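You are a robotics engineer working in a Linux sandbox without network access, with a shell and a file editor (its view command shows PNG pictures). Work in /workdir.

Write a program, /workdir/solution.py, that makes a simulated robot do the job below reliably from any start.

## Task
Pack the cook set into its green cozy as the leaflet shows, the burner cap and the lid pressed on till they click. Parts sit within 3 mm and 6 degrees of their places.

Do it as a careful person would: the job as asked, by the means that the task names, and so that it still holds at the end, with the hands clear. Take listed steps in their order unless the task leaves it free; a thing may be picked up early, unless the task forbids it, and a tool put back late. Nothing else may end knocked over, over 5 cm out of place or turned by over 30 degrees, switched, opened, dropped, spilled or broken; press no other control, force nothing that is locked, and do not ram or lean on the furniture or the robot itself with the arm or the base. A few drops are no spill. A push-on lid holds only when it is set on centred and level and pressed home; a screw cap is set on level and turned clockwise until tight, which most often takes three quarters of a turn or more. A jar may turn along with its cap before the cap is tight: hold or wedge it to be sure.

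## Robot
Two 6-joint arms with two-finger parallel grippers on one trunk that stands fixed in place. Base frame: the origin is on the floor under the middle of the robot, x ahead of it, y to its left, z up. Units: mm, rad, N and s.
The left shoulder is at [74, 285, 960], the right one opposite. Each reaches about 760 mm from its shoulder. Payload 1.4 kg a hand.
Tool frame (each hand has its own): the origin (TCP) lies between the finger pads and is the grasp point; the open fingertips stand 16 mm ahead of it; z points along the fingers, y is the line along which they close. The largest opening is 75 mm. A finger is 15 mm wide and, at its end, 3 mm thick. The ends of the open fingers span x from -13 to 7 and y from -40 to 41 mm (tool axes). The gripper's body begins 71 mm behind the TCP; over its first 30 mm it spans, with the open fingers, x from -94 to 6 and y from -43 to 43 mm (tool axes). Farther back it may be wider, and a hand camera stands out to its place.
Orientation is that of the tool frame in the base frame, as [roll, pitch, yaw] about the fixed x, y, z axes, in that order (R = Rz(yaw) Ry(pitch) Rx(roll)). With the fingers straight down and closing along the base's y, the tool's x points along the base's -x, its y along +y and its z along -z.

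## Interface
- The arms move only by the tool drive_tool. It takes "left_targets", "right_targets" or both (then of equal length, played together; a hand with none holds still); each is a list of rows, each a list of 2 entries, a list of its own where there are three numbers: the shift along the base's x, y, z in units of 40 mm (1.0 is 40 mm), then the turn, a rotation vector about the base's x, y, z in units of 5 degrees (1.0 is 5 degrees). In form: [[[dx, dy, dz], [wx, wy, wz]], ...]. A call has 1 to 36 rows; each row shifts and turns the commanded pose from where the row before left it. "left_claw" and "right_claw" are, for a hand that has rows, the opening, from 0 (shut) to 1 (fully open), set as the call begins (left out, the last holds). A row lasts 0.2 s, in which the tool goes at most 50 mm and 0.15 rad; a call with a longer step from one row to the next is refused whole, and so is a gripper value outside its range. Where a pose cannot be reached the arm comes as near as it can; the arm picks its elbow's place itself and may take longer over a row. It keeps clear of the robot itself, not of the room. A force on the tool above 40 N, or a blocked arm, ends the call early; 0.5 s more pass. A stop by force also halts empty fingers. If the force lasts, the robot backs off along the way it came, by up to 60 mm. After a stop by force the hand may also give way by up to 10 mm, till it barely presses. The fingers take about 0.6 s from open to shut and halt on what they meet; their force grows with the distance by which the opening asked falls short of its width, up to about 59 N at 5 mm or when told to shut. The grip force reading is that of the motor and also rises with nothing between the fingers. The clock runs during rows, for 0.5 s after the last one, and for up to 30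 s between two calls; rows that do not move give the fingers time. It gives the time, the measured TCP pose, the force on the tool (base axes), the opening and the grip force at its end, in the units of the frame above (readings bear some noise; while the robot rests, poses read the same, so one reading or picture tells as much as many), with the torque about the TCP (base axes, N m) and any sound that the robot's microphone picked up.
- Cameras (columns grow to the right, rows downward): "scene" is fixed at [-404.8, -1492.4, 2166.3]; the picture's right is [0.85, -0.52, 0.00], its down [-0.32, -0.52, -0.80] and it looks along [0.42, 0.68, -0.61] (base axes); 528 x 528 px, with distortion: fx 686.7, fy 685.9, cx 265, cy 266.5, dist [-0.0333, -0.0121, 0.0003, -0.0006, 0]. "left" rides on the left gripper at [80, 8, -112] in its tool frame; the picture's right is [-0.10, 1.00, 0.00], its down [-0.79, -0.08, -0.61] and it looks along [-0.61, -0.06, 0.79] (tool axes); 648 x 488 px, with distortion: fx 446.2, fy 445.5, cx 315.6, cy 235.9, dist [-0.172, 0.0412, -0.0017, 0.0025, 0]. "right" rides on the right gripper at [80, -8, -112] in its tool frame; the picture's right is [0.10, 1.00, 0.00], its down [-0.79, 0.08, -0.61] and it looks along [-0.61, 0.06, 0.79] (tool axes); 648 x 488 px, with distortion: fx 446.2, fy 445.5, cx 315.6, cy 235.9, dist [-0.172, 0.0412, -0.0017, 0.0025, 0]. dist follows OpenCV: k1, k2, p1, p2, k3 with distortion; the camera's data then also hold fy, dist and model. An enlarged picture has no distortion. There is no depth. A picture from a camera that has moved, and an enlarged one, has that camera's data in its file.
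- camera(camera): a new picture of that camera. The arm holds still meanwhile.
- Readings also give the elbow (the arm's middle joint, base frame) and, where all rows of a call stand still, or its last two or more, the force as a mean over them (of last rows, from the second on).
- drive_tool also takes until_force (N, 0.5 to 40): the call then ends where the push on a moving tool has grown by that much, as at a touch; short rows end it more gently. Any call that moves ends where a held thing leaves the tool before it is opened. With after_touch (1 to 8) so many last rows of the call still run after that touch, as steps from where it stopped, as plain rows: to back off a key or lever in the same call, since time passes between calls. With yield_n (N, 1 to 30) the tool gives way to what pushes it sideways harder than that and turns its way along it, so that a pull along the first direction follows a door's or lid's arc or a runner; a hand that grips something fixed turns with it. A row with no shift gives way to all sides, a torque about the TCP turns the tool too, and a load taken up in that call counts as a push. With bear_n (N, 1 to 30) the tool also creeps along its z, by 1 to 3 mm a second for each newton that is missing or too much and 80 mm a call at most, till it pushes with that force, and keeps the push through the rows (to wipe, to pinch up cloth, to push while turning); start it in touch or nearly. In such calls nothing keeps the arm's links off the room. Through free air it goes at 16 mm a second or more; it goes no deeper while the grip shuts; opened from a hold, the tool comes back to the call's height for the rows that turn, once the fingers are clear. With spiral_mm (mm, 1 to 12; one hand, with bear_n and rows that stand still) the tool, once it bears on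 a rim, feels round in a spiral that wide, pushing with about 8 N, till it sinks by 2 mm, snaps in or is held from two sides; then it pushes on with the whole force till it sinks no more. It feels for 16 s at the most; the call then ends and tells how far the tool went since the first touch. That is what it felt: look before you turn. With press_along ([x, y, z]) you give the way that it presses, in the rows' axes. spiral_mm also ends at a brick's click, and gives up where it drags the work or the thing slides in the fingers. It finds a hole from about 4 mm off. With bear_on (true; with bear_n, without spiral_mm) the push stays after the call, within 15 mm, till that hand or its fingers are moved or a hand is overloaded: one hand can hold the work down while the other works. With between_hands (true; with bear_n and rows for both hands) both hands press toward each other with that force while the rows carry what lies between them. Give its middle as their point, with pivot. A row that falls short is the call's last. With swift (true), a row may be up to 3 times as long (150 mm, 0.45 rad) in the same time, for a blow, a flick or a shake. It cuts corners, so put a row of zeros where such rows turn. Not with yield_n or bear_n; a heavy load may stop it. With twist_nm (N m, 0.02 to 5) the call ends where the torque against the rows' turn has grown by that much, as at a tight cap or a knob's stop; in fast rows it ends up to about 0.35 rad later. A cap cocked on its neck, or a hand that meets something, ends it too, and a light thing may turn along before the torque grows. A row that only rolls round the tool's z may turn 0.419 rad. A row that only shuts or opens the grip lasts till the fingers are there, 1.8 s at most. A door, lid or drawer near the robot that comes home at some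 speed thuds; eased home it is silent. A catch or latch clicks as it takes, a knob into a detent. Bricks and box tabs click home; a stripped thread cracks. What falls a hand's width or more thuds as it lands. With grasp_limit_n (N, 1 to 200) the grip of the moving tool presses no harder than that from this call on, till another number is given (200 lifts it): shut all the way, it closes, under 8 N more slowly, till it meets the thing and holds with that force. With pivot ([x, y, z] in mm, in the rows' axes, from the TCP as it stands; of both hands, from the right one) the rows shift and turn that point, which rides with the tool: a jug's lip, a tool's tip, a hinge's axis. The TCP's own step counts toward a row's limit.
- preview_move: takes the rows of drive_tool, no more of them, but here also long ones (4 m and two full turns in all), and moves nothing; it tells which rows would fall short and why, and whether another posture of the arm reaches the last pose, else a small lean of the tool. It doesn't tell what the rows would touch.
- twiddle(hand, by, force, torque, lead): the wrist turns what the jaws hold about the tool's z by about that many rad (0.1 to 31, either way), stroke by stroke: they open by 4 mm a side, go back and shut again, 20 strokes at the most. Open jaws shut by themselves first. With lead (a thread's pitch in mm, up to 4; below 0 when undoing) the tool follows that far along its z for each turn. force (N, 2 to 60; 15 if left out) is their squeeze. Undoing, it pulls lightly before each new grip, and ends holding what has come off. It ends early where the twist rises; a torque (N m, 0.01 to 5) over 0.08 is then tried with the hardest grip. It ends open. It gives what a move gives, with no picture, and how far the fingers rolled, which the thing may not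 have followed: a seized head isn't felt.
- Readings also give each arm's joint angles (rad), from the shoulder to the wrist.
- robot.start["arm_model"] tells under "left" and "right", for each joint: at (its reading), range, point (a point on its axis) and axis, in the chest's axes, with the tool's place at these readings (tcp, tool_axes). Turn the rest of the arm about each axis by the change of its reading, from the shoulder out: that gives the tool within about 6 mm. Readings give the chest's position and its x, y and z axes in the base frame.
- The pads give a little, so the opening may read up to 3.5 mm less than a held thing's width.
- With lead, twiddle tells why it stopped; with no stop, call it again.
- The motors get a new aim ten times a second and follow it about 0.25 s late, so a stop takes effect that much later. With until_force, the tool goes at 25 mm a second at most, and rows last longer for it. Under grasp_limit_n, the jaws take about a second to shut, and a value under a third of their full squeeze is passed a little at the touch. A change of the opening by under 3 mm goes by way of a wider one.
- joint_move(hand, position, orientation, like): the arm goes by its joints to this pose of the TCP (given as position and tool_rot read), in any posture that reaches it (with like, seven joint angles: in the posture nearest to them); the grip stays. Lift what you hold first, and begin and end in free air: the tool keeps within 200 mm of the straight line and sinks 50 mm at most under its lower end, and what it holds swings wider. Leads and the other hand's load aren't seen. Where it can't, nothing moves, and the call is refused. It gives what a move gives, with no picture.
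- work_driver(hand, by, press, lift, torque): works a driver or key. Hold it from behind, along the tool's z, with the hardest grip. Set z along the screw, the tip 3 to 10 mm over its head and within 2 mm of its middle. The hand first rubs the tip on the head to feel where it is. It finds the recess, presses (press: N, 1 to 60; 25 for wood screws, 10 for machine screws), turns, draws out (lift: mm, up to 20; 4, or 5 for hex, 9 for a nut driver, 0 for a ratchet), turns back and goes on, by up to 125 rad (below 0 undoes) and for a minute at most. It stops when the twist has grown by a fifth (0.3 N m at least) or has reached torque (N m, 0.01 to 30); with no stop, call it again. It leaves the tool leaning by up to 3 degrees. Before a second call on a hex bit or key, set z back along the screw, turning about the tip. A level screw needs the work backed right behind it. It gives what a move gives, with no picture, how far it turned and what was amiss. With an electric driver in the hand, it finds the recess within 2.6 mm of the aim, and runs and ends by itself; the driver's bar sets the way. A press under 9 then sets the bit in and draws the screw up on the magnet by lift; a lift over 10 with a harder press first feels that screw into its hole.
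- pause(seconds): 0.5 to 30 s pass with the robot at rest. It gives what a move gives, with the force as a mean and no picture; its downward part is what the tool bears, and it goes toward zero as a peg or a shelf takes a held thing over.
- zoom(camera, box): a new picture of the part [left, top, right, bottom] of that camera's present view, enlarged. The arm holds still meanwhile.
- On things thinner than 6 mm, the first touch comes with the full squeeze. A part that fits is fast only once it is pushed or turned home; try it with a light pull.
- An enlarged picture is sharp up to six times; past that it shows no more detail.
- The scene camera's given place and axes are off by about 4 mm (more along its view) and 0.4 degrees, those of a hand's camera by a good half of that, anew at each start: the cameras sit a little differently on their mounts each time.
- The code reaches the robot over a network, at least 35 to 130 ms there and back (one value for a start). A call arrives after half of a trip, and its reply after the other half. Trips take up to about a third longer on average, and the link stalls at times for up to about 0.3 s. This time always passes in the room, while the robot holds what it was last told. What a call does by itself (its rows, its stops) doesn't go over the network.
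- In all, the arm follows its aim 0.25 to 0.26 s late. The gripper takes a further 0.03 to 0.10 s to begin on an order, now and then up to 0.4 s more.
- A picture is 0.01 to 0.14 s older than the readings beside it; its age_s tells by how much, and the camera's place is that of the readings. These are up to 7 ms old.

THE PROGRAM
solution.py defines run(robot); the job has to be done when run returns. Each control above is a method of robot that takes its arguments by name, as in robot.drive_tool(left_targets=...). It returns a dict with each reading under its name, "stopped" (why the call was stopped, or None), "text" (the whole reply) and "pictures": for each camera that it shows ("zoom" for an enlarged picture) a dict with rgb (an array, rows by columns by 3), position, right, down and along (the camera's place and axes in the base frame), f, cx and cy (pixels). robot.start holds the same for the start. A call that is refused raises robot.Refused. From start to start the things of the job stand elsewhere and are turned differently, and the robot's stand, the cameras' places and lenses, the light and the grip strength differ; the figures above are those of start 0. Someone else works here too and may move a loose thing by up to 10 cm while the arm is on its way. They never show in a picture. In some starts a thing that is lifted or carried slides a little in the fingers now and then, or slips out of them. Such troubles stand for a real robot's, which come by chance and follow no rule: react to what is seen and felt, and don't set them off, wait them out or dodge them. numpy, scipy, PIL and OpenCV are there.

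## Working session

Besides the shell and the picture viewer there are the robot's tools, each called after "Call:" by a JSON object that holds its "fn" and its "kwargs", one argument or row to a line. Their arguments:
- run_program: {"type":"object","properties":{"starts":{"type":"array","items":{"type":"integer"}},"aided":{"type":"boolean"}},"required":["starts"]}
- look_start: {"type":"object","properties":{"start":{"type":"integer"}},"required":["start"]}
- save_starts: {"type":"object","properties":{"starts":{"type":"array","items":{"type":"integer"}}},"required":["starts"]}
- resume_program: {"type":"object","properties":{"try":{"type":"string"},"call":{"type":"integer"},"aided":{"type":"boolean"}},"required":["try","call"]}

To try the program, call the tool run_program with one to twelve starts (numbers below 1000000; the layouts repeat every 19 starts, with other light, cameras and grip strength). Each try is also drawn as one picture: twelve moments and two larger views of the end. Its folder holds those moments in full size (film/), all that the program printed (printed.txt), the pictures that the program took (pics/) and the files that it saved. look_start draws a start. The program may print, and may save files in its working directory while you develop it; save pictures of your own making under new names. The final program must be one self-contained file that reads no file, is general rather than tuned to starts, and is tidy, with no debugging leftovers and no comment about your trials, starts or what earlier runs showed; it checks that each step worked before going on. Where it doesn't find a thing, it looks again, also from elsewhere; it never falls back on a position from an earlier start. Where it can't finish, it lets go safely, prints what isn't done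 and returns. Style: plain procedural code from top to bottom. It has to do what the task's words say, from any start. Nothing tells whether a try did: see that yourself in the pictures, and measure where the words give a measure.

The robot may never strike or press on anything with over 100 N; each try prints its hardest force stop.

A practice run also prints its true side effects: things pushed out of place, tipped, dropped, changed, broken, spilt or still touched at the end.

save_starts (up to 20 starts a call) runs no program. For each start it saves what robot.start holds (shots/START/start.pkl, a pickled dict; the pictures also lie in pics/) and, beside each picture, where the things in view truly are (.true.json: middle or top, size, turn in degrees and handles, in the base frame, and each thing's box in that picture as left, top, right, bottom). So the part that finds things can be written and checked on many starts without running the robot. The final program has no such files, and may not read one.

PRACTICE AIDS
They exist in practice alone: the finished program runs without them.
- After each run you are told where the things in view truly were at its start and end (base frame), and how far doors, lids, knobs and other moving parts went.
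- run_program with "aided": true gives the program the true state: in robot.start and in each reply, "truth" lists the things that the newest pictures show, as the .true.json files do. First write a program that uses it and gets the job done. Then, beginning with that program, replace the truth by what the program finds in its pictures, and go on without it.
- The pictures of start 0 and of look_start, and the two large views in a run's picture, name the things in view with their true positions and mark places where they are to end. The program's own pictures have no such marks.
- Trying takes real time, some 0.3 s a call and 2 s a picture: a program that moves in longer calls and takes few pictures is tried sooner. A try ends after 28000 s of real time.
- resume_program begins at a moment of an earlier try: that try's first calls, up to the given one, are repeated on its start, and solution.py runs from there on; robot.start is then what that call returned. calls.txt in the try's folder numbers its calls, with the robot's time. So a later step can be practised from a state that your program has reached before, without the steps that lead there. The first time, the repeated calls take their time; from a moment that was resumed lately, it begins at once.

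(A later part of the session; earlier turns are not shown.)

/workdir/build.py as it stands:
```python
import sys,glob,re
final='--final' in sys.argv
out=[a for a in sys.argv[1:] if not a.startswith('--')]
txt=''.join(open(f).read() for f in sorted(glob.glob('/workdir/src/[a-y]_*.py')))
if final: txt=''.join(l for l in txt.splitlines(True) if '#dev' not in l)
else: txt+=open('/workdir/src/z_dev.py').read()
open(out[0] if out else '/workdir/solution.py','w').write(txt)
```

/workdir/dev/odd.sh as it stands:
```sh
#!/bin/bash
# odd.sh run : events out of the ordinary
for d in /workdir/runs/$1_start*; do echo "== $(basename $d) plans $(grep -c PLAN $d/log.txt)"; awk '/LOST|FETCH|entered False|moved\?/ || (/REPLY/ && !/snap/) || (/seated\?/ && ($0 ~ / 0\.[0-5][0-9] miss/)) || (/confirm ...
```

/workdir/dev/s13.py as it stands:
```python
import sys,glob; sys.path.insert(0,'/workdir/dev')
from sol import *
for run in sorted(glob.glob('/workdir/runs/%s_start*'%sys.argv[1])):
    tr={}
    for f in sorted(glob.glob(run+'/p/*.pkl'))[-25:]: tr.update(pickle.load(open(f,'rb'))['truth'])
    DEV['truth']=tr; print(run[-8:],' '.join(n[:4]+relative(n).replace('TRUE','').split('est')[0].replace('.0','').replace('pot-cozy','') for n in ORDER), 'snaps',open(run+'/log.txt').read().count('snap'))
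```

Call:
{"fn": "run_program", "kwargs": {
  "starts": [244,245,246,247,248,249,250,251,252,253,254,255],
  "aided": true
}}

```text
start 244: the program ran to its end; ended at 623 s after 315 calls; force stops 0; side effects: none; picture: runs/038_start244/film.png
truly, at the start (base frame, mm): wide camp pot middle [424.0, 105.0, 782.0], turned -90.0 degrees; orange caddy middle [501.0, -472.0, 773.0], turned -89.0 degrees; brass spirit burner middle [460.0, -232.0, 768.0], turned -64.0 degrees; small fuel flask middle [331.0, -411.0, 774.0], turned -156.0 degrees; blue fuel measure middle [299.0, -153.0, 761.0], turned 20.0 degrees; yellow match case middle [394.0, -298.0, 774.0], turned 81.0 degrees; black burner cap middle [545.0, -319.0, 756.0], turned 87.0 degrees; wide camp pot lid middle [497.0, 277.0, 761.0], turned -81.0 degrees; cook set board middle [479.0, -70.0, 744.0], turned -90.0 degrees; green pot cozy middle [504.0, -70.0, 767.0], turned -90.0 degrees
truly, at the end (base frame, mm): wide camp pot middle [506.0, -68.0, 787.0], turned -132.0 degrees; orange caddy middle [507.0, -69.0, 783.0], turned -90.0 degrees; brass spirit burner middle [507.0, -33.0, 780.0], turned -33.0 degrees; yellow match case middle [465.0, -79.0, 787.0], turned 95.0 degrees; black burner cap middle [507.0, -33.0, 798.0], turned 161.0 degrees; wide camp pot lid middle [506.0, -68.0, 827.0], turned -121.0 degrees; cook set board middle [479.0, -70.0, 744.0], turned -90.0 degrees; green pot cozy middle [506.0, -69.0, 767.0], turned -90.0 degrees
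The cook set is packed.

start 245: the program ran to its end; ended at 757 s after 363 calls; force stops 0; side effects: none; picture: runs/038_start245/film.png
truly, at the start (base frame, mm): wide camp pot middle [361.0, 293.0, 782.0], turned -2.0 degrees; orange caddy middle [334.0, -34.0, 775.0], turned 85.0 degrees; brass spirit burner middle [516.0, -176.0, 768.0], turned -12.0 degrees; small fuel flask middle [327.0, 91.0, 774.0], turned -40.0 degrees; blue fuel measure middle [340.0, -153.0, 770.0], turned -173.0 degrees; yellow match case middle [434.0, -295.0, 765.0], turned 64.0 degrees; black burner cap middle [275.0, -167.0, 755.0], turned -69.0 degrees; wide camp pot lid middle [437.0, 493.0, 761.0], turned -10.0 degrees; green pot cozy middle [454.0, 130.0, 767.0], turned -90.0 degrees; cook set board middle [429.0, 130.0, 744.0], turned -90.0 degrees; cook set leaflet middle [735.0, 117.0, 873.0], turned -94.0 degrees
truly, at the end (base frame, mm): wide camp pot middle [454.0, 130.0, 787.0], turned 32.0 degrees; orange caddy middle [455.0, 130.0, 783.0], turned -91.0 degrees; yellow match case middle [414.0, 121.0, 787.0], turned 133.0 degrees; wide camp pot lid middle [454.0, 130.0, 827.0], turned -85.0 degrees; cook set board middle [429.0, 130.0, 744.0], turned -90.0 degrees; green pot cozy middle [454.0, 129.0, 767.0], turned -90.0 degrees; teal pack towel middle [465.0, -612.0, 761.0]
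The lid is no longer in the fingers.
The cook set is packed.

start 246: the program ran to its end; ended at 933 s after 451 calls; force stops 0; side effects: none; picture: runs/038_start246/film.png
truly, at the start (base frame, mm): wide camp pot middle [404.0, 336.0, 782.0], turned -133.0 degrees; orange caddy middle [645.0, -206.0, 775.0], turned 21.0 degrees; brass spirit burner middle [587.0, 276.0, 768.0], turned 178.0 degrees; small fuel flask middle [500.0, -241.0, 774.0], turned 2.0 degrees; blue fuel measure middle [389.0, 12.0, 770.0], turned 24.0 degrees; yellow match case middle [342.0, -183.0, 751.0], turned 84.0 degrees; black burner cap middle [441.0, -267.0, 752.0], turned -98.0 degrees; wide camp pot lid middle [687.0, 462.0, 759.0], turned -164.0 degrees; cook set board middle [529.0, 130.0, 744.0], turned -90.0 degrees; green pot cozy middle [554.0, 130.0, 767.0], turned -90.0 degrees
truly, at the end (base frame, mm): wide camp pot middle [525.0, 111.0, 787.0], turned -115.0 degrees; orange caddy middle [526.0, 111.0, 783.0], turned -90.0 degrees; brass spirit burner middle [526.0, 147.0, 780.0], turned -101.0 degrees; yellow match case middle [484.0, 102.0, 787.0], turned 169.0 degrees; wide camp pot lid middle [525.0, 111.0, 827.0], turned -158.0 degrees; green pot cozy middle [525.0, 111.0, 767.0], turned -88.0 degrees; cook set board middle [529.0, 130.0, 744.0], turned -90.0 degrees; teal pack towel middle [565.0, -612.0, 761.0]
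The cook set is packed.

start 247: the program ran to its end; ended at 933 s after 443 calls; force stops 0; side effects: none; picture: runs/038_start247/film.png
truly, at the start (base frame, mm): wide camp pot middle [474.0, 205.0, 782.0], turned -90.0 degrees; orange caddy middle [411.0, -207.0, 775.0], turned 88.0 degrees; brass spirit burner middle [531.0, -277.0, 768.0], turned -41.0 degrees; small fuel flask middle [414.0, 47.0, 774.0], turned 64.0 degrees; blue fuel measure middle [453.0, -325.0, 770.0], turned 58.0 degrees; yellow match case middle [354.0, -107.0, 751.0], turned -90.0 degrees; black burner cap middle [748.0, -238.0, 747.0], turned 26.0 degrees; wide camp pot lid middle [565.0, 413.0, 761.0], turned -24.0 degrees; cook set board middle [529.0, 30.0, 744.0], turned -90.0 degrees; green pot cozy middle [554.0, 30.0, 767.0], turned -90.0 degrees
truly, at the end (base frame, mm): wide camp pot middle [557.0, 31.0, 787.0], turned -101.0 degrees; orange caddy middle [557.0, 31.0, 783.0], turned -90.0 degrees; brass spirit burner middle [558.0, 66.0, 780.0], turned 16.0 degrees; yellow match case middle [515.0, 21.0, 787.0], turned 119.0 degrees; black burner cap middle [558.0, 66.0, 798.0], turned 77.0 degrees; wide camp pot lid middle [557.0, 31.0, 827.0], turned -56.0 degrees
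The burner did not go into its seat.
The cap did not go into its seat.
The cook set is packed.

start 248: the program ran to its end; ended at 709 s after 345 calls; force stops 0; side effects: none; picture: runs/038_start248/film.png
truly, at the start (base frame, mm): wide camp pot middle [324.0, 205.0, 782.0], turned -90.0 degrees; orange caddy middle [311.0, -141.0, 775.0], turned 10.0 degrees; brass spirit burner middle [413.0, -340.0, 768.0], turned 124.0 degrees; small fuel flask middle [292.0, -15.0, 774.0], turned -131.0 degrees; blue fuel measure middle [677.0, -198.0, 761.0], turned -171.0 degrees; yellow match case middle [244.0, -268.0, 774.0], turned -14.0 degrees; black burner cap middle [414.0, -263.0, 756.0], turned 169.0 degrees; wide camp pot lid middle [405.0, 394.0, 761.0], turned 27.0 degrees; green pot cozy middle [404.0, 30.0, 767.0], turned -90.0 degrees; cook set board middle [379.0, 30.0, 744.0], turned -90.0 degrees; cook set leaflet middle [668.0, 114.0, 873.0], turned -85.0 degrees
truly, at the end (base frame, mm): wide camp pot middle [407.0, 28.0, 787.0], turned -59.0 degrees; orange caddy middle [408.0, 26.0, 783.0], turned -91.0 degrees; brass spirit burner middle [408.0, 62.0, 780.0], turned 157.0 degrees; wide camp pot lid middle [407.0, 28.0, 827.0], turned 18.0 degrees; green pot cozy middle [406.0, 28.0, 767.0], turned -90.0 degrees; cook set board middle [379.0, 30.0, 744.0], turned -90.0 degrees
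The cook set is packed.

start 249: the program ran to its end; ended at 829 s after 398 calls; force stops 0; side effects: none; picture: runs/038_start249/film.png
truly, at the start (base frame, mm): wide camp pot middle [399.0, 297.0, 782.0], turned -46.0 degrees; orange caddy middle [421.0, -86.0, 775.0], turned 10.0 degrees; brass spirit burner middle [364.0, 42.0, 768.0], turned -59.0 degrees; small fuel flask middle [660.0, -176.0, 765.0], turned 125.0 degrees; blue fuel measure middle [349.0, -223.0, 770.0], turned 108.0 degrees; yellow match case middle [361.0, -272.0, 774.0], turned -51.0 degrees; black burner cap middle [542.0, -94.0, 756.0], turned 167.0 degrees; wide camp pot lid middle [608.0, 421.0, 760.0], turned 103.0 degrees; cook set board middle [479.0, 80.0, 744.0], turned -90.0 degrees; green pot cozy middle [504.0, 80.0, 767.0], turned -90.0 degrees; teal pack towel middle [515.0, -662.0, 761.0]
truly, at the end (base frame, mm): wide camp pot middle [501.0, 81.0, 787.0], turned -20.0 degrees; orange caddy middle [502.0, 81.0, 783.0], turned -88.0 degrees; brass spirit burner middle [501.0, 117.0, 780.0], turned -33.0 degrees; yellow match case middle [460.0, 70.0, 787.0], turned 25.0 degrees; black burner cap middle [501.0, 117.0, 798.0], turned -140.0 degrees; wide camp pot lid middle [501.0, 81.0, 827.0], turned 57.0 degrees; cook set board middle [479.0, 80.0, 744.0], turned -90.0 degrees; green pot cozy middle [502.0, 81.0, 767.0], turned -90.0 degrees; teal pack towel middle [515.0, -662.0, 761.0]
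The cook set is packed.

start 250: the program ran to its end; ended at 889 s after 422 calls; force stops 0; side effects: none; picture: runs/038_start250/film.png
truly, at the start (base frame, mm): wide camp pot middle [377.0, 255.0, 782.0], turned -107.0 degrees; orange caddy middle [434.0, -150.0, 775.0], turned -90.0 degrees; brass spirit burner middle [550.0, -135.0, 768.0], turned 95.0 degrees; small fuel flask middle [451.0, -279.0, 774.0], turned 93.0 degrees; blue fuel measure middle [301.0, -73.0, 761.0], turned -30.0 degrees; yellow match case middle [660.0, -230.0, 751.0], turned -97.0 degrees; black burner cap middle [377.0, 45.0, 756.0], turned -178.0 degrees; wide camp pot lid middle [629.0, 384.0, 758.0], turned 93.0 degrees; cook set board middle [479.0, 30.0, 744.0], turned -90.0 degrees; green pot cozy middle [504.0, 30.0, 767.0], turned -90.0 degrees; teal pack towel middle [515.0, -712.0, 761.0]
truly, at the end (base frame, mm): wide camp pot middle [506.0, 31.0, 787.0], turned -77.0 degrees; orange caddy middle [508.0, 32.0, 783.0], turned -90.0 degrees; brass spirit burner middle [508.0, 68.0, 780.0], turned 169.0 degrees; yellow match case middle [466.0, 22.0, 787.0], turned -123.0 degrees; black burner cap middle [508.0, 68.0, 798.0], turned 137.0 degrees; wide camp pot lid middle [506.0, 31.0, 827.0], turned 51.0 degrees
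The cook set is packed.

start 251: the program ran to its end; ended at 731 s after 341 calls; force stops 0; side effects: none; picture: runs/038_start251/film.png
truly, at the start (base frame, mm): wide camp pot middle [333.0, 342.0, 782.0], turned -98.0 degrees; orange caddy middle [330.0, -61.0, 775.0], turned 78.0 degrees; brass spirit burner middle [460.0, 14.0, 768.0], turned -177.0 degrees; small fuel flask middle [537.0, -89.0, 774.0], turned 68.0 degrees; blue fuel measure middle [488.0, -217.0, 770.0], turned -147.0 degrees; yellow match case middle [559.0, 90.0, 774.0], turned 101.0 degrees; black burner cap middle [295.0, 80.0, 756.0], turned 134.0 degrees; wide camp pot lid middle [528.0, 448.0, 761.0], turned 74.0 degrees; cook set board middle [429.0, 130.0, 744.0], turned -90.0 degrees; green pot cozy middle [454.0, 130.0, 767.0], turned -90.0 degrees
truly, at the end (base frame, mm): wide camp pot middle [454.0, 130.0, 787.0], turned 166.0 degrees; orange caddy middle [455.0, 129.0, 783.0], turned -89.0 degrees; brass spirit burner middle [454.0, 164.0, 780.0], turned -178.0 degrees; yellow match case middle [413.0, 118.0, 787.0], turned 161.0 degrees; wide camp pot lid middle [454.0, 130.0, 827.0], turned 38.0 degrees; cook set board middle [429.0, 130.0, 744.0], turned -90.0 degrees; green pot cozy middle [455.0, 129.0, 767.0], turned -89.0 degrees; teal pack towel middle [465.0, -612.0, 761.0]
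The cook set is packed.

start 252: the program ran to its end; ended at 850 s after 392 calls; force stops 0; side effects: none; picture: runs/038_start252/film.png
truly, at the start (base frame, mm): wide camp pot middle [368.0, 202.0, 782.0], turned -78.0 degrees; orange caddy middle [354.0, -340.0, 775.0], turned 90.0 degrees; brass spirit burner middle [645.0, -228.0, 764.0], turned 172.0 degrees; small fuel flask middle [588.0, -312.0, 774.0], turned -39.0 degrees; blue fuel measure middle [299.0, -276.0, 753.0], turned -79.0 degrees; yellow match case middle [370.0, -17.0, 774.0], turned 92.0 degrees; black burner cap middle [507.0, -313.0, 756.0], turned -168.0 degrees; wide camp pot lid middle [602.0, 352.0, 761.0], turned -58.0 degrees; cook set board middle [479.0, 30.0, 744.0], turned -90.0 degrees; green pot cozy middle [504.0, 30.0, 767.0], turned -90.0 degrees
truly, at the end (base frame, mm): wide camp pot middle [504.0, 30.0, 787.0], turned -148.0 degrees; orange caddy middle [505.0, 30.0, 783.0], turned -89.0 degrees; brass spirit burner middle [504.0, 66.0, 780.0], turned -134.0 degrees; yellow match case middle [463.0, 20.0, 787.0], turned 174.0 degrees; black burner cap middle [504.0, 66.0, 798.0], turned -56.0 degrees; wide camp pot lid middle [504.0, 30.0, 827.0], turned -100.0 degrees; cook set board middle [479.0, 30.0, 744.0], turned -90.0 degrees; green pot cozy middle [505.0, 30.0, 767.0], turned -90.0 degrees
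The cook set is packed.

start 253: the program ran to its end; ended at 674 s after 328 calls; force stops 0; side effects: none; picture: runs/038_start253/film.png
truly, at the start (base frame, mm): wide camp pot middle [374.0, 205.0, 782.0], turned -90.0 degrees; orange caddy middle [383.0, -173.0, 775.0], turned -26.0 degrees; brass spirit burner middle [551.0, -223.0, 768.0], turned 168.0 degrees; small fuel flask middle [258.0, -171.0, 765.0], turned 44.0 degrees; blue fuel measure middle [363.0, -310.0, 770.0], turned -148.0 degrees; yellow match case middle [465.0, -313.0, 774.0], turned 41.0 degrees; black burner cap middle [569.0, -394.0, 747.0], turned 72.0 degrees; wide camp pot lid middle [494.0, 387.0, 761.0], turned 11.0 degrees; cook set board middle [429.0, 30.0, 744.0], turned -90.0 degrees; green pot cozy middle [454.0, 30.0, 767.0], turned -90.0 degrees
truly, at the end (base frame, mm): wide camp pot middle [454.0, 34.0, 787.0], turned -53.0 degrees; orange caddy middle [455.0, 34.0, 783.0], turned -90.0 degrees; brass spirit burner middle [454.0, 70.0, 780.0], turned -82.0 degrees; yellow match case middle [413.0, 24.0, 787.0], turned 61.0 degrees; wide camp pot lid middle [454.0, 34.0, 827.0], turned -31.0 degrees; green pot cozy middle [455.0, 33.0, 767.0], turned -89.0 degrees; cook set board middle [429.0, 30.0, 744.0], turned -90.0 degrees
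The cook set is packed.

start 254: the program ran to its end; ended at 836 s after 408 calls; force stops 0; side effects: none; picture: runs/038_start254/film.png
truly, at the start (base frame, mm): wide camp pot middle [474.0, 255.0, 782.0], turned -90.0 degrees; orange caddy middle [484.0, -100.0, 775.0], turned -90.0 degrees; brass spirit burner middle [458.0, -287.0, 768.0], turned 135.0 degrees; small fuel flask middle [629.0, -207.0, 774.0], turned -73.0 degrees; blue fuel measure middle [345.0, 29.0, 753.0], turned 88.0 degrees; yellow match case middle [559.0, -203.0, 774.0], turned -13.0 degrees; black burner cap middle [565.0, -302.0, 755.0], turned 96.0 degrees; wide camp pot lid middle [659.0, 430.0, 759.0], turned -120.0 degrees; cook set board middle [529.0, 80.0, 744.0], turned -90.0 degrees; green pot cozy middle [554.0, 80.0, 767.0], turned -90.0 degrees; teal pack towel middle [565.0, -662.0, 761.0]
truly, at the end (base frame, mm): wide camp pot middle [522.0, 70.0, 787.0], turned -145.0 degrees; orange caddy middle [523.0, 69.0, 783.0], turned -90.0 degrees; brass spirit burner middle [523.0, 104.0, 780.0], turned -99.0 degrees; blue fuel measure middle [520.0, 26.0, 782.0], turned 127.0 degrees; yellow match case middle [482.0, 59.0, 787.0], turned -7.0 degrees; black burner cap middle [523.0, 104.0, 798.0], turned -149.0 degrees; wide camp pot lid middle [522.0, 70.0, 827.0], turned -160.0 degrees; green pot cozy middle [523.0, 70.0, 767.0], turned -87.0 degrees; cook set board middle [529.0, 80.0, 744.0], turned -90.0 degrees
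The cook set is packed.

start 255: the program ran to its end; ended at 680 s after 343 calls; force stops 0; side effects: none; picture: runs/038_start255/film.png
truly, at the start (base frame, mm): wide camp pot middle [357.0, 161.0, 782.0], turned -112.0 degrees; orange caddy middle [492.0, -207.0, 775.0], turned -81.0 degrees; brass spirit burner middle [372.0, -68.0, 768.0], turned -153.0 degrees; small fuel flask middle [370.0, -155.0, 774.0], turned 98.0 degrees; blue fuel measure middle [441.0, -368.0, 770.0], turned -32.0 degrees; yellow match case middle [598.0, -285.0, 774.0], turned -17.0 degrees; black burner cap middle [308.0, -271.0, 751.0], turned 26.0 degrees; wide camp pot lid middle [506.0, 366.0, 761.0], turned -4.0 degrees; cook set board middle [479.0, -20.0, 744.0], turned -90.0 degrees; green pot cozy middle [504.0, -20.0, 767.0], turned -90.0 degrees
truly, at the end (base frame, mm): wide camp pot middle [505.0, -23.0, 787.0], turned -156.0 degrees; orange caddy middle [506.0, -22.0, 783.0], turned -89.0 degrees; brass spirit burner middle [506.0, 15.0, 780.0], turned -60.0 degrees; yellow match case middle [465.0, -33.0, 787.0], turned 1.0 degrees; black burner cap middle [506.0, 15.0, 798.0], turned 153.0 degrees; wide camp pot lid middle [505.0, -23.0, 827.0], turned -45.0 degrees
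The cook set is packed.
```

```bash
cd /workdir && bash dev/odd.sh 038 | grep -v "moved?"; OMP_NUM_THREADS=1 python3 dev/s13.py 038; grep -n "steer\|entered\|lag\|press\|PLAN\|REPLY\|seated" runs/038_start247/log.txt | awk '/PLAN burner/{f=1} /PLAN match/{f=0} f' | cut -c1-140
```

```text
== 038_start244 plans 8
== 038_start245 plans 9
  661 REPLY left stopped in row 9 (left hand): the held thing left the tool; the commanded pose is now the measured one {'stopped in row 9 (
  664 LOST lid 0.10
   again:   675 PLAN lid left True g0 lean 20 cost 0.4 (pick 0.2 put 0.2)
== 038_start246 plans 12
== 038_start247 plans 11
  418   entered False TRUE [3.6 0.0 12.0] t1
  505   entered False TRUE [6.0 2.0 9.2] t2
  708 confirm measure right 109 0.47 [-5.3 -1.4 -1.6] tilt 0.2/0 
== 038_start248 plans 8
== 038_start249 plans 11
  582 confirm flask right 93 0.48 [-12.2 4.6 1.8] tilt 90.2/90 
== 038_start250 plans 11
  190 confirm match case right 26 0.24 [-107.1 86.3 8.2] tilt 90.1/90 
== 038_start251 plans 8
== 038_start252 plans 10
  178 confirm flask right 25 0.33 [-0.9 19.9 11.3] tilt 113.8/0 
== 038_start253 plans 8
== 038_start254 plans 10
== 038_start255 plans 9
   again:   184 PLAN pot left True g1 lean 25 cost 0.5 (pick 0.2 put 0.3)
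start244 pot cadd [1 -1 0.1] t0 burn [0 0 0] t0 cap [0 0 0.2] t0 matc [0 0 0.5] t0 meas [1 0 0] t0 flas [1 0 0.5] t0 lid [0 0 1.4] t0 snaps 2
start245 pot cadd [1 0 0.1] t0 burn [1.4 0 0] t0 cap [0 0 0.2] t0 matc [1.2 0.3 0.5] t0 meas [0.8 -0.1 0] t0 flas [1.3 -0.3 0.5] t0 lid [0 0 1.4] t0 snaps 2
start246 pot cadd [1 0 0.1] t0 burn [0 0 0] t0 cap [0 0 0.2] t0 matc [0 1 0.5] t0 meas [0 0 0] t0 flas [0 0 0.5] t0 lid [0 0 1.4] t0 snaps 2
start247 pot cadd [0 0 0.1] t0 burn [1 -1 0] t0 cap [0 0 0.2] t0 matc [0 0 0.5] t0 meas [1 -1 0] t0 flas [1 -0 0.5] t0 lid [0 0 1.4] t0 snaps 2
start248 pot cadd [1 -2 0.1] t0 burn [-0.6 0 0] t0 cap [0 0 0.2] t0 matc [0.2 0.3 0.5] t0 meas [-0.2 -0.1 0] t0 flas [0.3 0.7 0.5] t0 lid [0 0 1.4] t0 snaps 2
start249 pot cadd [1 0 0.1] t0 burn [0.3 0 0] t0 cap [0 0 0.2] t0 matc [-0.4 0.5 0.5] t0 meas [0.5 0.1 0] t0 flas [-0.6 -0.3 0.5] t0 lid [0 0 1.4] t0 snaps 2
start250 pot cadd [2 1 0.1] t0 burn [0 0 0] t0 cap [0 0 0.2] t0 matc [0 0 0.5] t0 meas [1 0 0] t0 flas [0 -0 0.5] t0 lid [0 0 1.4] t0 snaps 2
start251 pot cadd [1 -1 0.1] t0 burn [-0.4 -1 0] t0 cap [0 0 0.2] t0 matc [-0.2 -0.3 0.5] t0 meas [0.2 -0.9 0] t0 flas [-0.3 -0.7 0.5] t0 lid [0 0 1.4] t0 snaps 2
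start252 pot cadd [1 0 0.1] t0 burn [-0.4 0 0] t0 cap [0 0 0.2] t0 matc [-0.2 0.7 0.5] t0 meas [0.2 0.1 0] t0 flas [0.7 -0.7 0.5] t0 lid [0 0 1.4] t0 snaps 2
start253 pot cadd [1 0 0.1] t0 burn [-1 0 0] t0 cap [0 0 0.2] t0 matc [0 0 0.5] t0 meas [-1 1 0] t0 flas [-1 -0 0.5] t0 lid [0 0 1.4] t0 snaps 2
start254 pot cadd [1 -1 0.1] t0 burn [0 -1 0] t0 cap [0 0 0.2] t0 matc [1 0 0.5] t0 meas [1 1 0] t0 flas [1 -0 0.5] t0 lid [0 0 1.4] t0 snaps 2
start255 pot cadd [1 1 0.1] t0 burn [0.6 1 0] t0 cap [0 0 0.2] t0 matc [0.8 -0.3 0.5] t0 meas [0.2 0.1 0] t0 flas [0.7 0.3 0.5] t0 lid [0 0 1.4] t0 snaps 2
101:  363 PLAN burner right True g1 lean 40 cost 2.1 (pick 1.0 put 1.1)
106:  378     lag [0.7 -0.2 -0.6]
113:  388   steer 63 0.00 h 73.28 miss [0.1 -1.0 -0.7] 0.76 TRUE [0.0 0.0 72.0] t1
115:  393   steer 64 0.00 h 18 miss [-1.1 -2.8 -7.6] 0.69 TRUE [0.6 0.0 9.0] t1
117:  395   steer 65 0.00 h 18 miss [-1.7 -1.8 -4.4] 0.53 TRUE [0.6 0.0 13.0] t1
119:  398   steer 66 0.00 h 18 miss [-0.1 0.5 0.6] 0.08 TRUE [2.6 2.0 19.0] t0
120:  403     lag [2.3 2.3 8.7]
121:  409     lag [2.7 1.4 7.6]
122:  414     lag [3.1 0.6 7.4]
123:  418   entered False TRUE [3.6 0.0 12.0] t1
129:  430   steer 68 0.00 h 73.25 miss [-0.6 -0.6 -3.9] 0.81 TRUE [-0.4 0.0 69.0] t1
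131:  434   steer 69 0.00 h 18 miss [0.6 0.6 -1.6] 0.10 TRUE [1.6 0.0 16.0] t0
132:  439     lag [0.2 -0.9 -2.4]
133:  439   entered True TRUE [-0.6 0.0 2.0] t0
134:  442     lag [0.1 -1.3 1.4]
137:  453 seated? burner 71 0.82 miss [0.4 -0.7 0.4] 0.16 yaw 149.5 TRUE [-0.6 0.0 0.0] t0
139:  458 PLAN cap right True g1 lean 50 cost 12.4 (pick 3.3 put 9.0)
143:  469     lag [1.3 1.4 -1.0]
150:  480   steer 77 0.00 h 43.23 miss [-0.3 0.9 -3.8] 0.48 TRUE [0.0 2.0 39.2] t0
152:  483   steer 78 0.00 h 14 miss [0.2 -0.7 -0.2] 0.28 TRUE [1.0 -1.0 14.2] t0
153:  488     lag [5.5 2.2 8.8]
154:  494     lag [3.3 2.9 7.4]
155:  501     lag [3.3 2.1 6.1]
156:  505   entered False TRUE [6.0 2.0 9.2] t2
162:  515   steer 80 0.00 h 43.18 miss [0.5 0.3 -0.7] 0.28 TRUE [0.0 1.0 42.2] t0
164:  518   steer 81 0.00 h 14 miss [0.6 0.2 -3.4] 0.22 TRUE [1.0 0.0 10.2] t0
165:  523     lag [0.3 0.4 1.9]
166:  523   entered True TRUE [0.0 0.0 1.2] t0
167:  528   press 6 [-1.0 -0.5 -1.5] [0.0 0.3 -0.0]
168:  532 REPLY right None {'heard': 'snap'}
169:  532   press 11 [-3.5 -0.4 -5.1] [-0.2 0.8 0.0]
172:  545 seated? cap 83 0.76 miss [0.3 -0.2 -0.2] 0.15 yaw 90.1 TRUE [0.0 0.0 0.2] t0
```

```bash
cd /workdir && awk '$1>=150 && $1<=205' runs/038_start255/log.txt | cut -c1-130; cp -r src dev/src_039; python3 build.py --final; grep -n "note\|DEV\|#dev\|pickle\|open(" solution.py; python3 -m pyflakes solution.py 2>&1 | head; awk 'length>125' solution.py | wc -l; diff dev/final_034.py solution.py; cp solution.py dev/final_039.py
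```

```text
  152 confirm cap right 22 0.80 [-4.2 -6.1 -1.2] tilt 12.0/12 
  160 confirm pot right 23 0.79 [4.3 -1.4 1.2] tilt 0.5/0 
  160 PLAN pot right True g1 lean 30 cost 0.5 (pick 0.3 put 0.1)
  165    packed 25 0.80 2111.58 [0.9 -0.9 0.4]
  165 inspect right 25 TRUE pot-cozy [-147.0 181.0]
  168   approach 26 0.20 17.71 0.12 moved [11.4 6.5 0.5] [1.1 -5.2 -0.1]
  174 confirm pot right 27 0.79 [3.5 -3.1 1.0] tilt 0.5/0 
  184 confirm pot left 28 0.81 [3.1 -6.6 -1.7] tilt 0.4/0 
  184 PLAN pot left True g1 lean 25 cost 0.5 (pick 0.2 put 0.3)
  192    packed 30 0.81 2210.73 [-2.2 -0.0 -0.5]
  192 inspect left 30 TRUE pot-cozy [-67.0 181.0]
  194   approach 31 0.76 15.07 0.76 moved [0.6 1.2 0.5] [-0.2 -0.0 -0.0]
  198   settle [0.1 -0.9 0.2] droop [0.8 0.7 -1.5 0.5 -1.4 -1.3]
  198   approach 32 0.75 16.36 0.74 moved [0.6 -1.2 -0.6] [-0.3 -0.3 0.0]
  201     lag [-0.6 -0.6 -0.5]
  203   grip width 2.70 off [-0.4 0.9 -0.3]
  204   held 33 0.72 0.72 moved [0.6 -1.6 -0.7] [0.2 0.2 -0.1]
  204   heading 0.00 0.32
python3.13: No module named pyflakes
0
47a48,50
> # The circle by which a flat or wide part is looked for: its radius and its height on the part.
> CIRCLE = {'pot': (70, 65), 'caddy': (65.5, 2), 'lid': (71.5, 6), 'cap': (22, 9)}
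> 
101c104,105
< SURE, FAINT = 0.47, 0.24  # the likeness above which one close look counts as showing the part, and two that agree
---
> SURE = {name: 0.47 if name in SMALL else 0.55 for name in ORDER}  # the likeness above which one close look shows a part
> FAINT = 0.24  # and above which two looks that agree do
105c109,110
< # and the hand that last inspected those. Arms: each one's calibration, camera, last command and load.
---
> # the hand that last inspected those, and which parts have gone astray on their way.
> # Arms: each one's calibration, camera, last command and load.
497,498c502,503
< def in_cozy(point):
<     return np.linalg.norm((point - world['parts']['cozy'][:3, 3])[:2]) < RADIUS['cozy']
---
> def in_cozy(point, margin=0.0):
>     return np.linalg.norm((point - world['parts']['cozy'][:3, 3])[:2]) < RADIUS['cozy'] + margin
1043c1048,1083
< def guesses(pic, name, lifted):
---
> def perches(name):
>     """Poses in which a large part can come to rest on another: level on its rim, hanging into it, or leaning on it."""
>     grid = np.meshgrid(np.radians(np.arange(0, 360, 5)), np.radians(np.arange(-30, 61, 5)), np.arange(-65, 66, 5))
>     bearings, leans, slides = np.reshape(grid, (3, -1))
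>     sloping = about('y', leans) @ shift(np.outer(slides, [1, 0, 0]))
>     poses = []
>     for other, T in world['parts'].items():
>         P = shift(apply(T, UP * HEIGHT[other])) @ about('z', bearings) @ shift([RADIUS[other] - 2, 0, 0]) @ sloping
>         gap = P[:, 2, 3] - RADIUS[name] * np.abs(np.sin(leans)) - world['top']
>         hollow = other in world['packed'][:2]
>         poses.append(P[np.where(leans > 0, np.abs(gap + 4) < 9, hollow & (gap > 0) & (slides < 0))])
>     return np.concatenate(poses)
> 
> 
> def perched_guesses(pic, name, others):
>     """The perches at which the picture best shows the part's outer circle and its first colour."""
>     poses, (radius, height), (colour, low, high) = perches(name), CIRCLE[name], PAINT[name][0]
>     seen = inverse(camera_pose(pic)) @ poses
>     angles = np.linspace(0, 2 * np.pi, 30, endpoint=False)
>     inner, outer = (project(pic, apply(seen, np.c_[r * np.cos(angles), r * np.sin(angles), 0 * angles + height]))
>                     for r in (radius - 3.5, radius + 3.5))
>     channels = np.log(tones(pic)['sharp']).transpose(2, 0, 1)
>     steps = np.linalg.norm([sample(channel, inner) - sample(channel, outer) for channel in channels], axis=0)
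>     scores = (np.minimum(steps, 0.3) * sample(pic['free'], inner) * sample(pic['free'], outer)).mean(1)
>     points = surface(name)[0]
>     points = points[(points[:, 2] >= low) & (points[:, 2] <= high)]
>     scores *= sample(pic['colour'][colour], project(pic, apply(seen, points[::len(points) // 20 + 1]))).mean(1)
>     found = []
>     while len(found) < 12 and scores.max() > 0.02:
>         T = poses[scores.argmax()]
>         scores[(np.linalg.norm((poses - T)[:, :3, 3], axis=1) < 14) & (poses[:, :3, 2] @ T[:3, 2] > 0.975)] = 0
>         found.append(fit(pic, SHAPE[name][:1], T, (8, 8, 8, 6, 6, 6), narrowing(pic, T, 3), others))
>     return sorted(found, key=lambda T: -edge_score(pic, SHAPE[name][:1], T, others)[0])[:2]
> 
> 
> def guesses(pic, name, others, lifted):
1046,1051c1086,1093
<     if name not in SMALL or name == 'cap':
<         radius, height = {'cozy': (75, 36), 'pot': (70, 65), 'caddy': (65.5, 2), 'lid': (71.5, 6), 'cap': (22, 9)}[name]
<         for centre in circle_votes(pic, radius, world['top'] + lifted + height, 8):
<             if in_work_area(centre):
<                 headings = np.arange(0, 360, 8) if name == 'caddy' else [0]
<                 spots.append([shift(centre - UP * height) @ about('z', np.radians(a)) for a in headings])
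---
>     if name in CIRCLE:
>         radius, height = CIRCLE[name]
>         centres = circle_votes(pic, radius, world['top'] + lifted + height, 8)
>         poses = [shift(centre - UP * height) for centre in centres if in_work_area(centre)]
>         if name in world['astray'] and name not in SMALL:
>             poses += perched_guesses(pic, name, others)
>         headings = np.radians(np.arange(0, 360, 8) if name == 'caddy' else [0])
>         spots = [list(T @ about('z', headings)) for T in poses]
1096c1138
<     if not -25 < lowest < (75 if in_cozy(centre) else 20):
---
>     if not -25 < lowest < (85 if in_cozy(centre) else 20):
1098c1140
<     if in_cozy(centre) or off_leaflet(centre) < RADIUS[name] + 25:
---
>     if in_cozy(centre, RADIUS[name]) or off_leaflet(centre) < RADIUS[name] + 25:
1127c1169
<     for spot in guesses(pic, name, lifted):
---
>     for spot in guesses(pic, name, others, lifted):
1132c1174
<         ranked += sorted(rated, key=lambda item: -item[0])[:6]
---
>         ranked += sorted(rated, key=lambda item: -item[0])[:6 if name in SMALL else 2]
1303c1345
<             if score > SURE or any(np.linalg.norm((T - P)[:3, 3]) < 7 and T[:3, 2] @ P[:3, 2] > 0.99 for P in faint):
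---
>             if score > SURE[name] or any(np.linalg.norm((T - P)[:3, 3]) < 7 and T[:3, 2] @ P[:3, 2] > 0.99 for P in faint):
1352c1394
<             if (score > (SURE if other in SMALL else 0.55) and not taken(other, T) and not in_cozy(middle(other, T))
---
>             if (score > SURE[other] and not taken(other, T) and not in_cozy(middle(other, T))
1479a1522
>     world['astray'].add(name)
1603c1646,1647
<     lift(robot, hand, rim_height() - world['top'] + 10 if in_cozy(tool[:3, 3]) else 30)
---
>     sunk = rim_height() - apply(tool, load_points(hand))[:, 2].min() if in_cozy(tool[:3, 3]) else 0
>     lift(robot, hand, max(sunk + 20, 30))
1618,1620c1662
<         seen = track_held(photo(robot, hand, middle(name, T), RADIUS[name] + 30))
<         if seen or name != 'pot':
<             return seen
---
>         return track_held(photo(robot, hand, middle(name, T), RADIUS[name] + 30))
1622a1665
>     world['astray'].add(name)
1822c1865
<     world.update(top=BENCH[2], board=shift(BENCH), parts={}, packed=[], inspector=None)
---
>     world.update(top=BENCH[2], board=shift(BENCH), parts={}, packed=[], inspector=None, astray=set())
```

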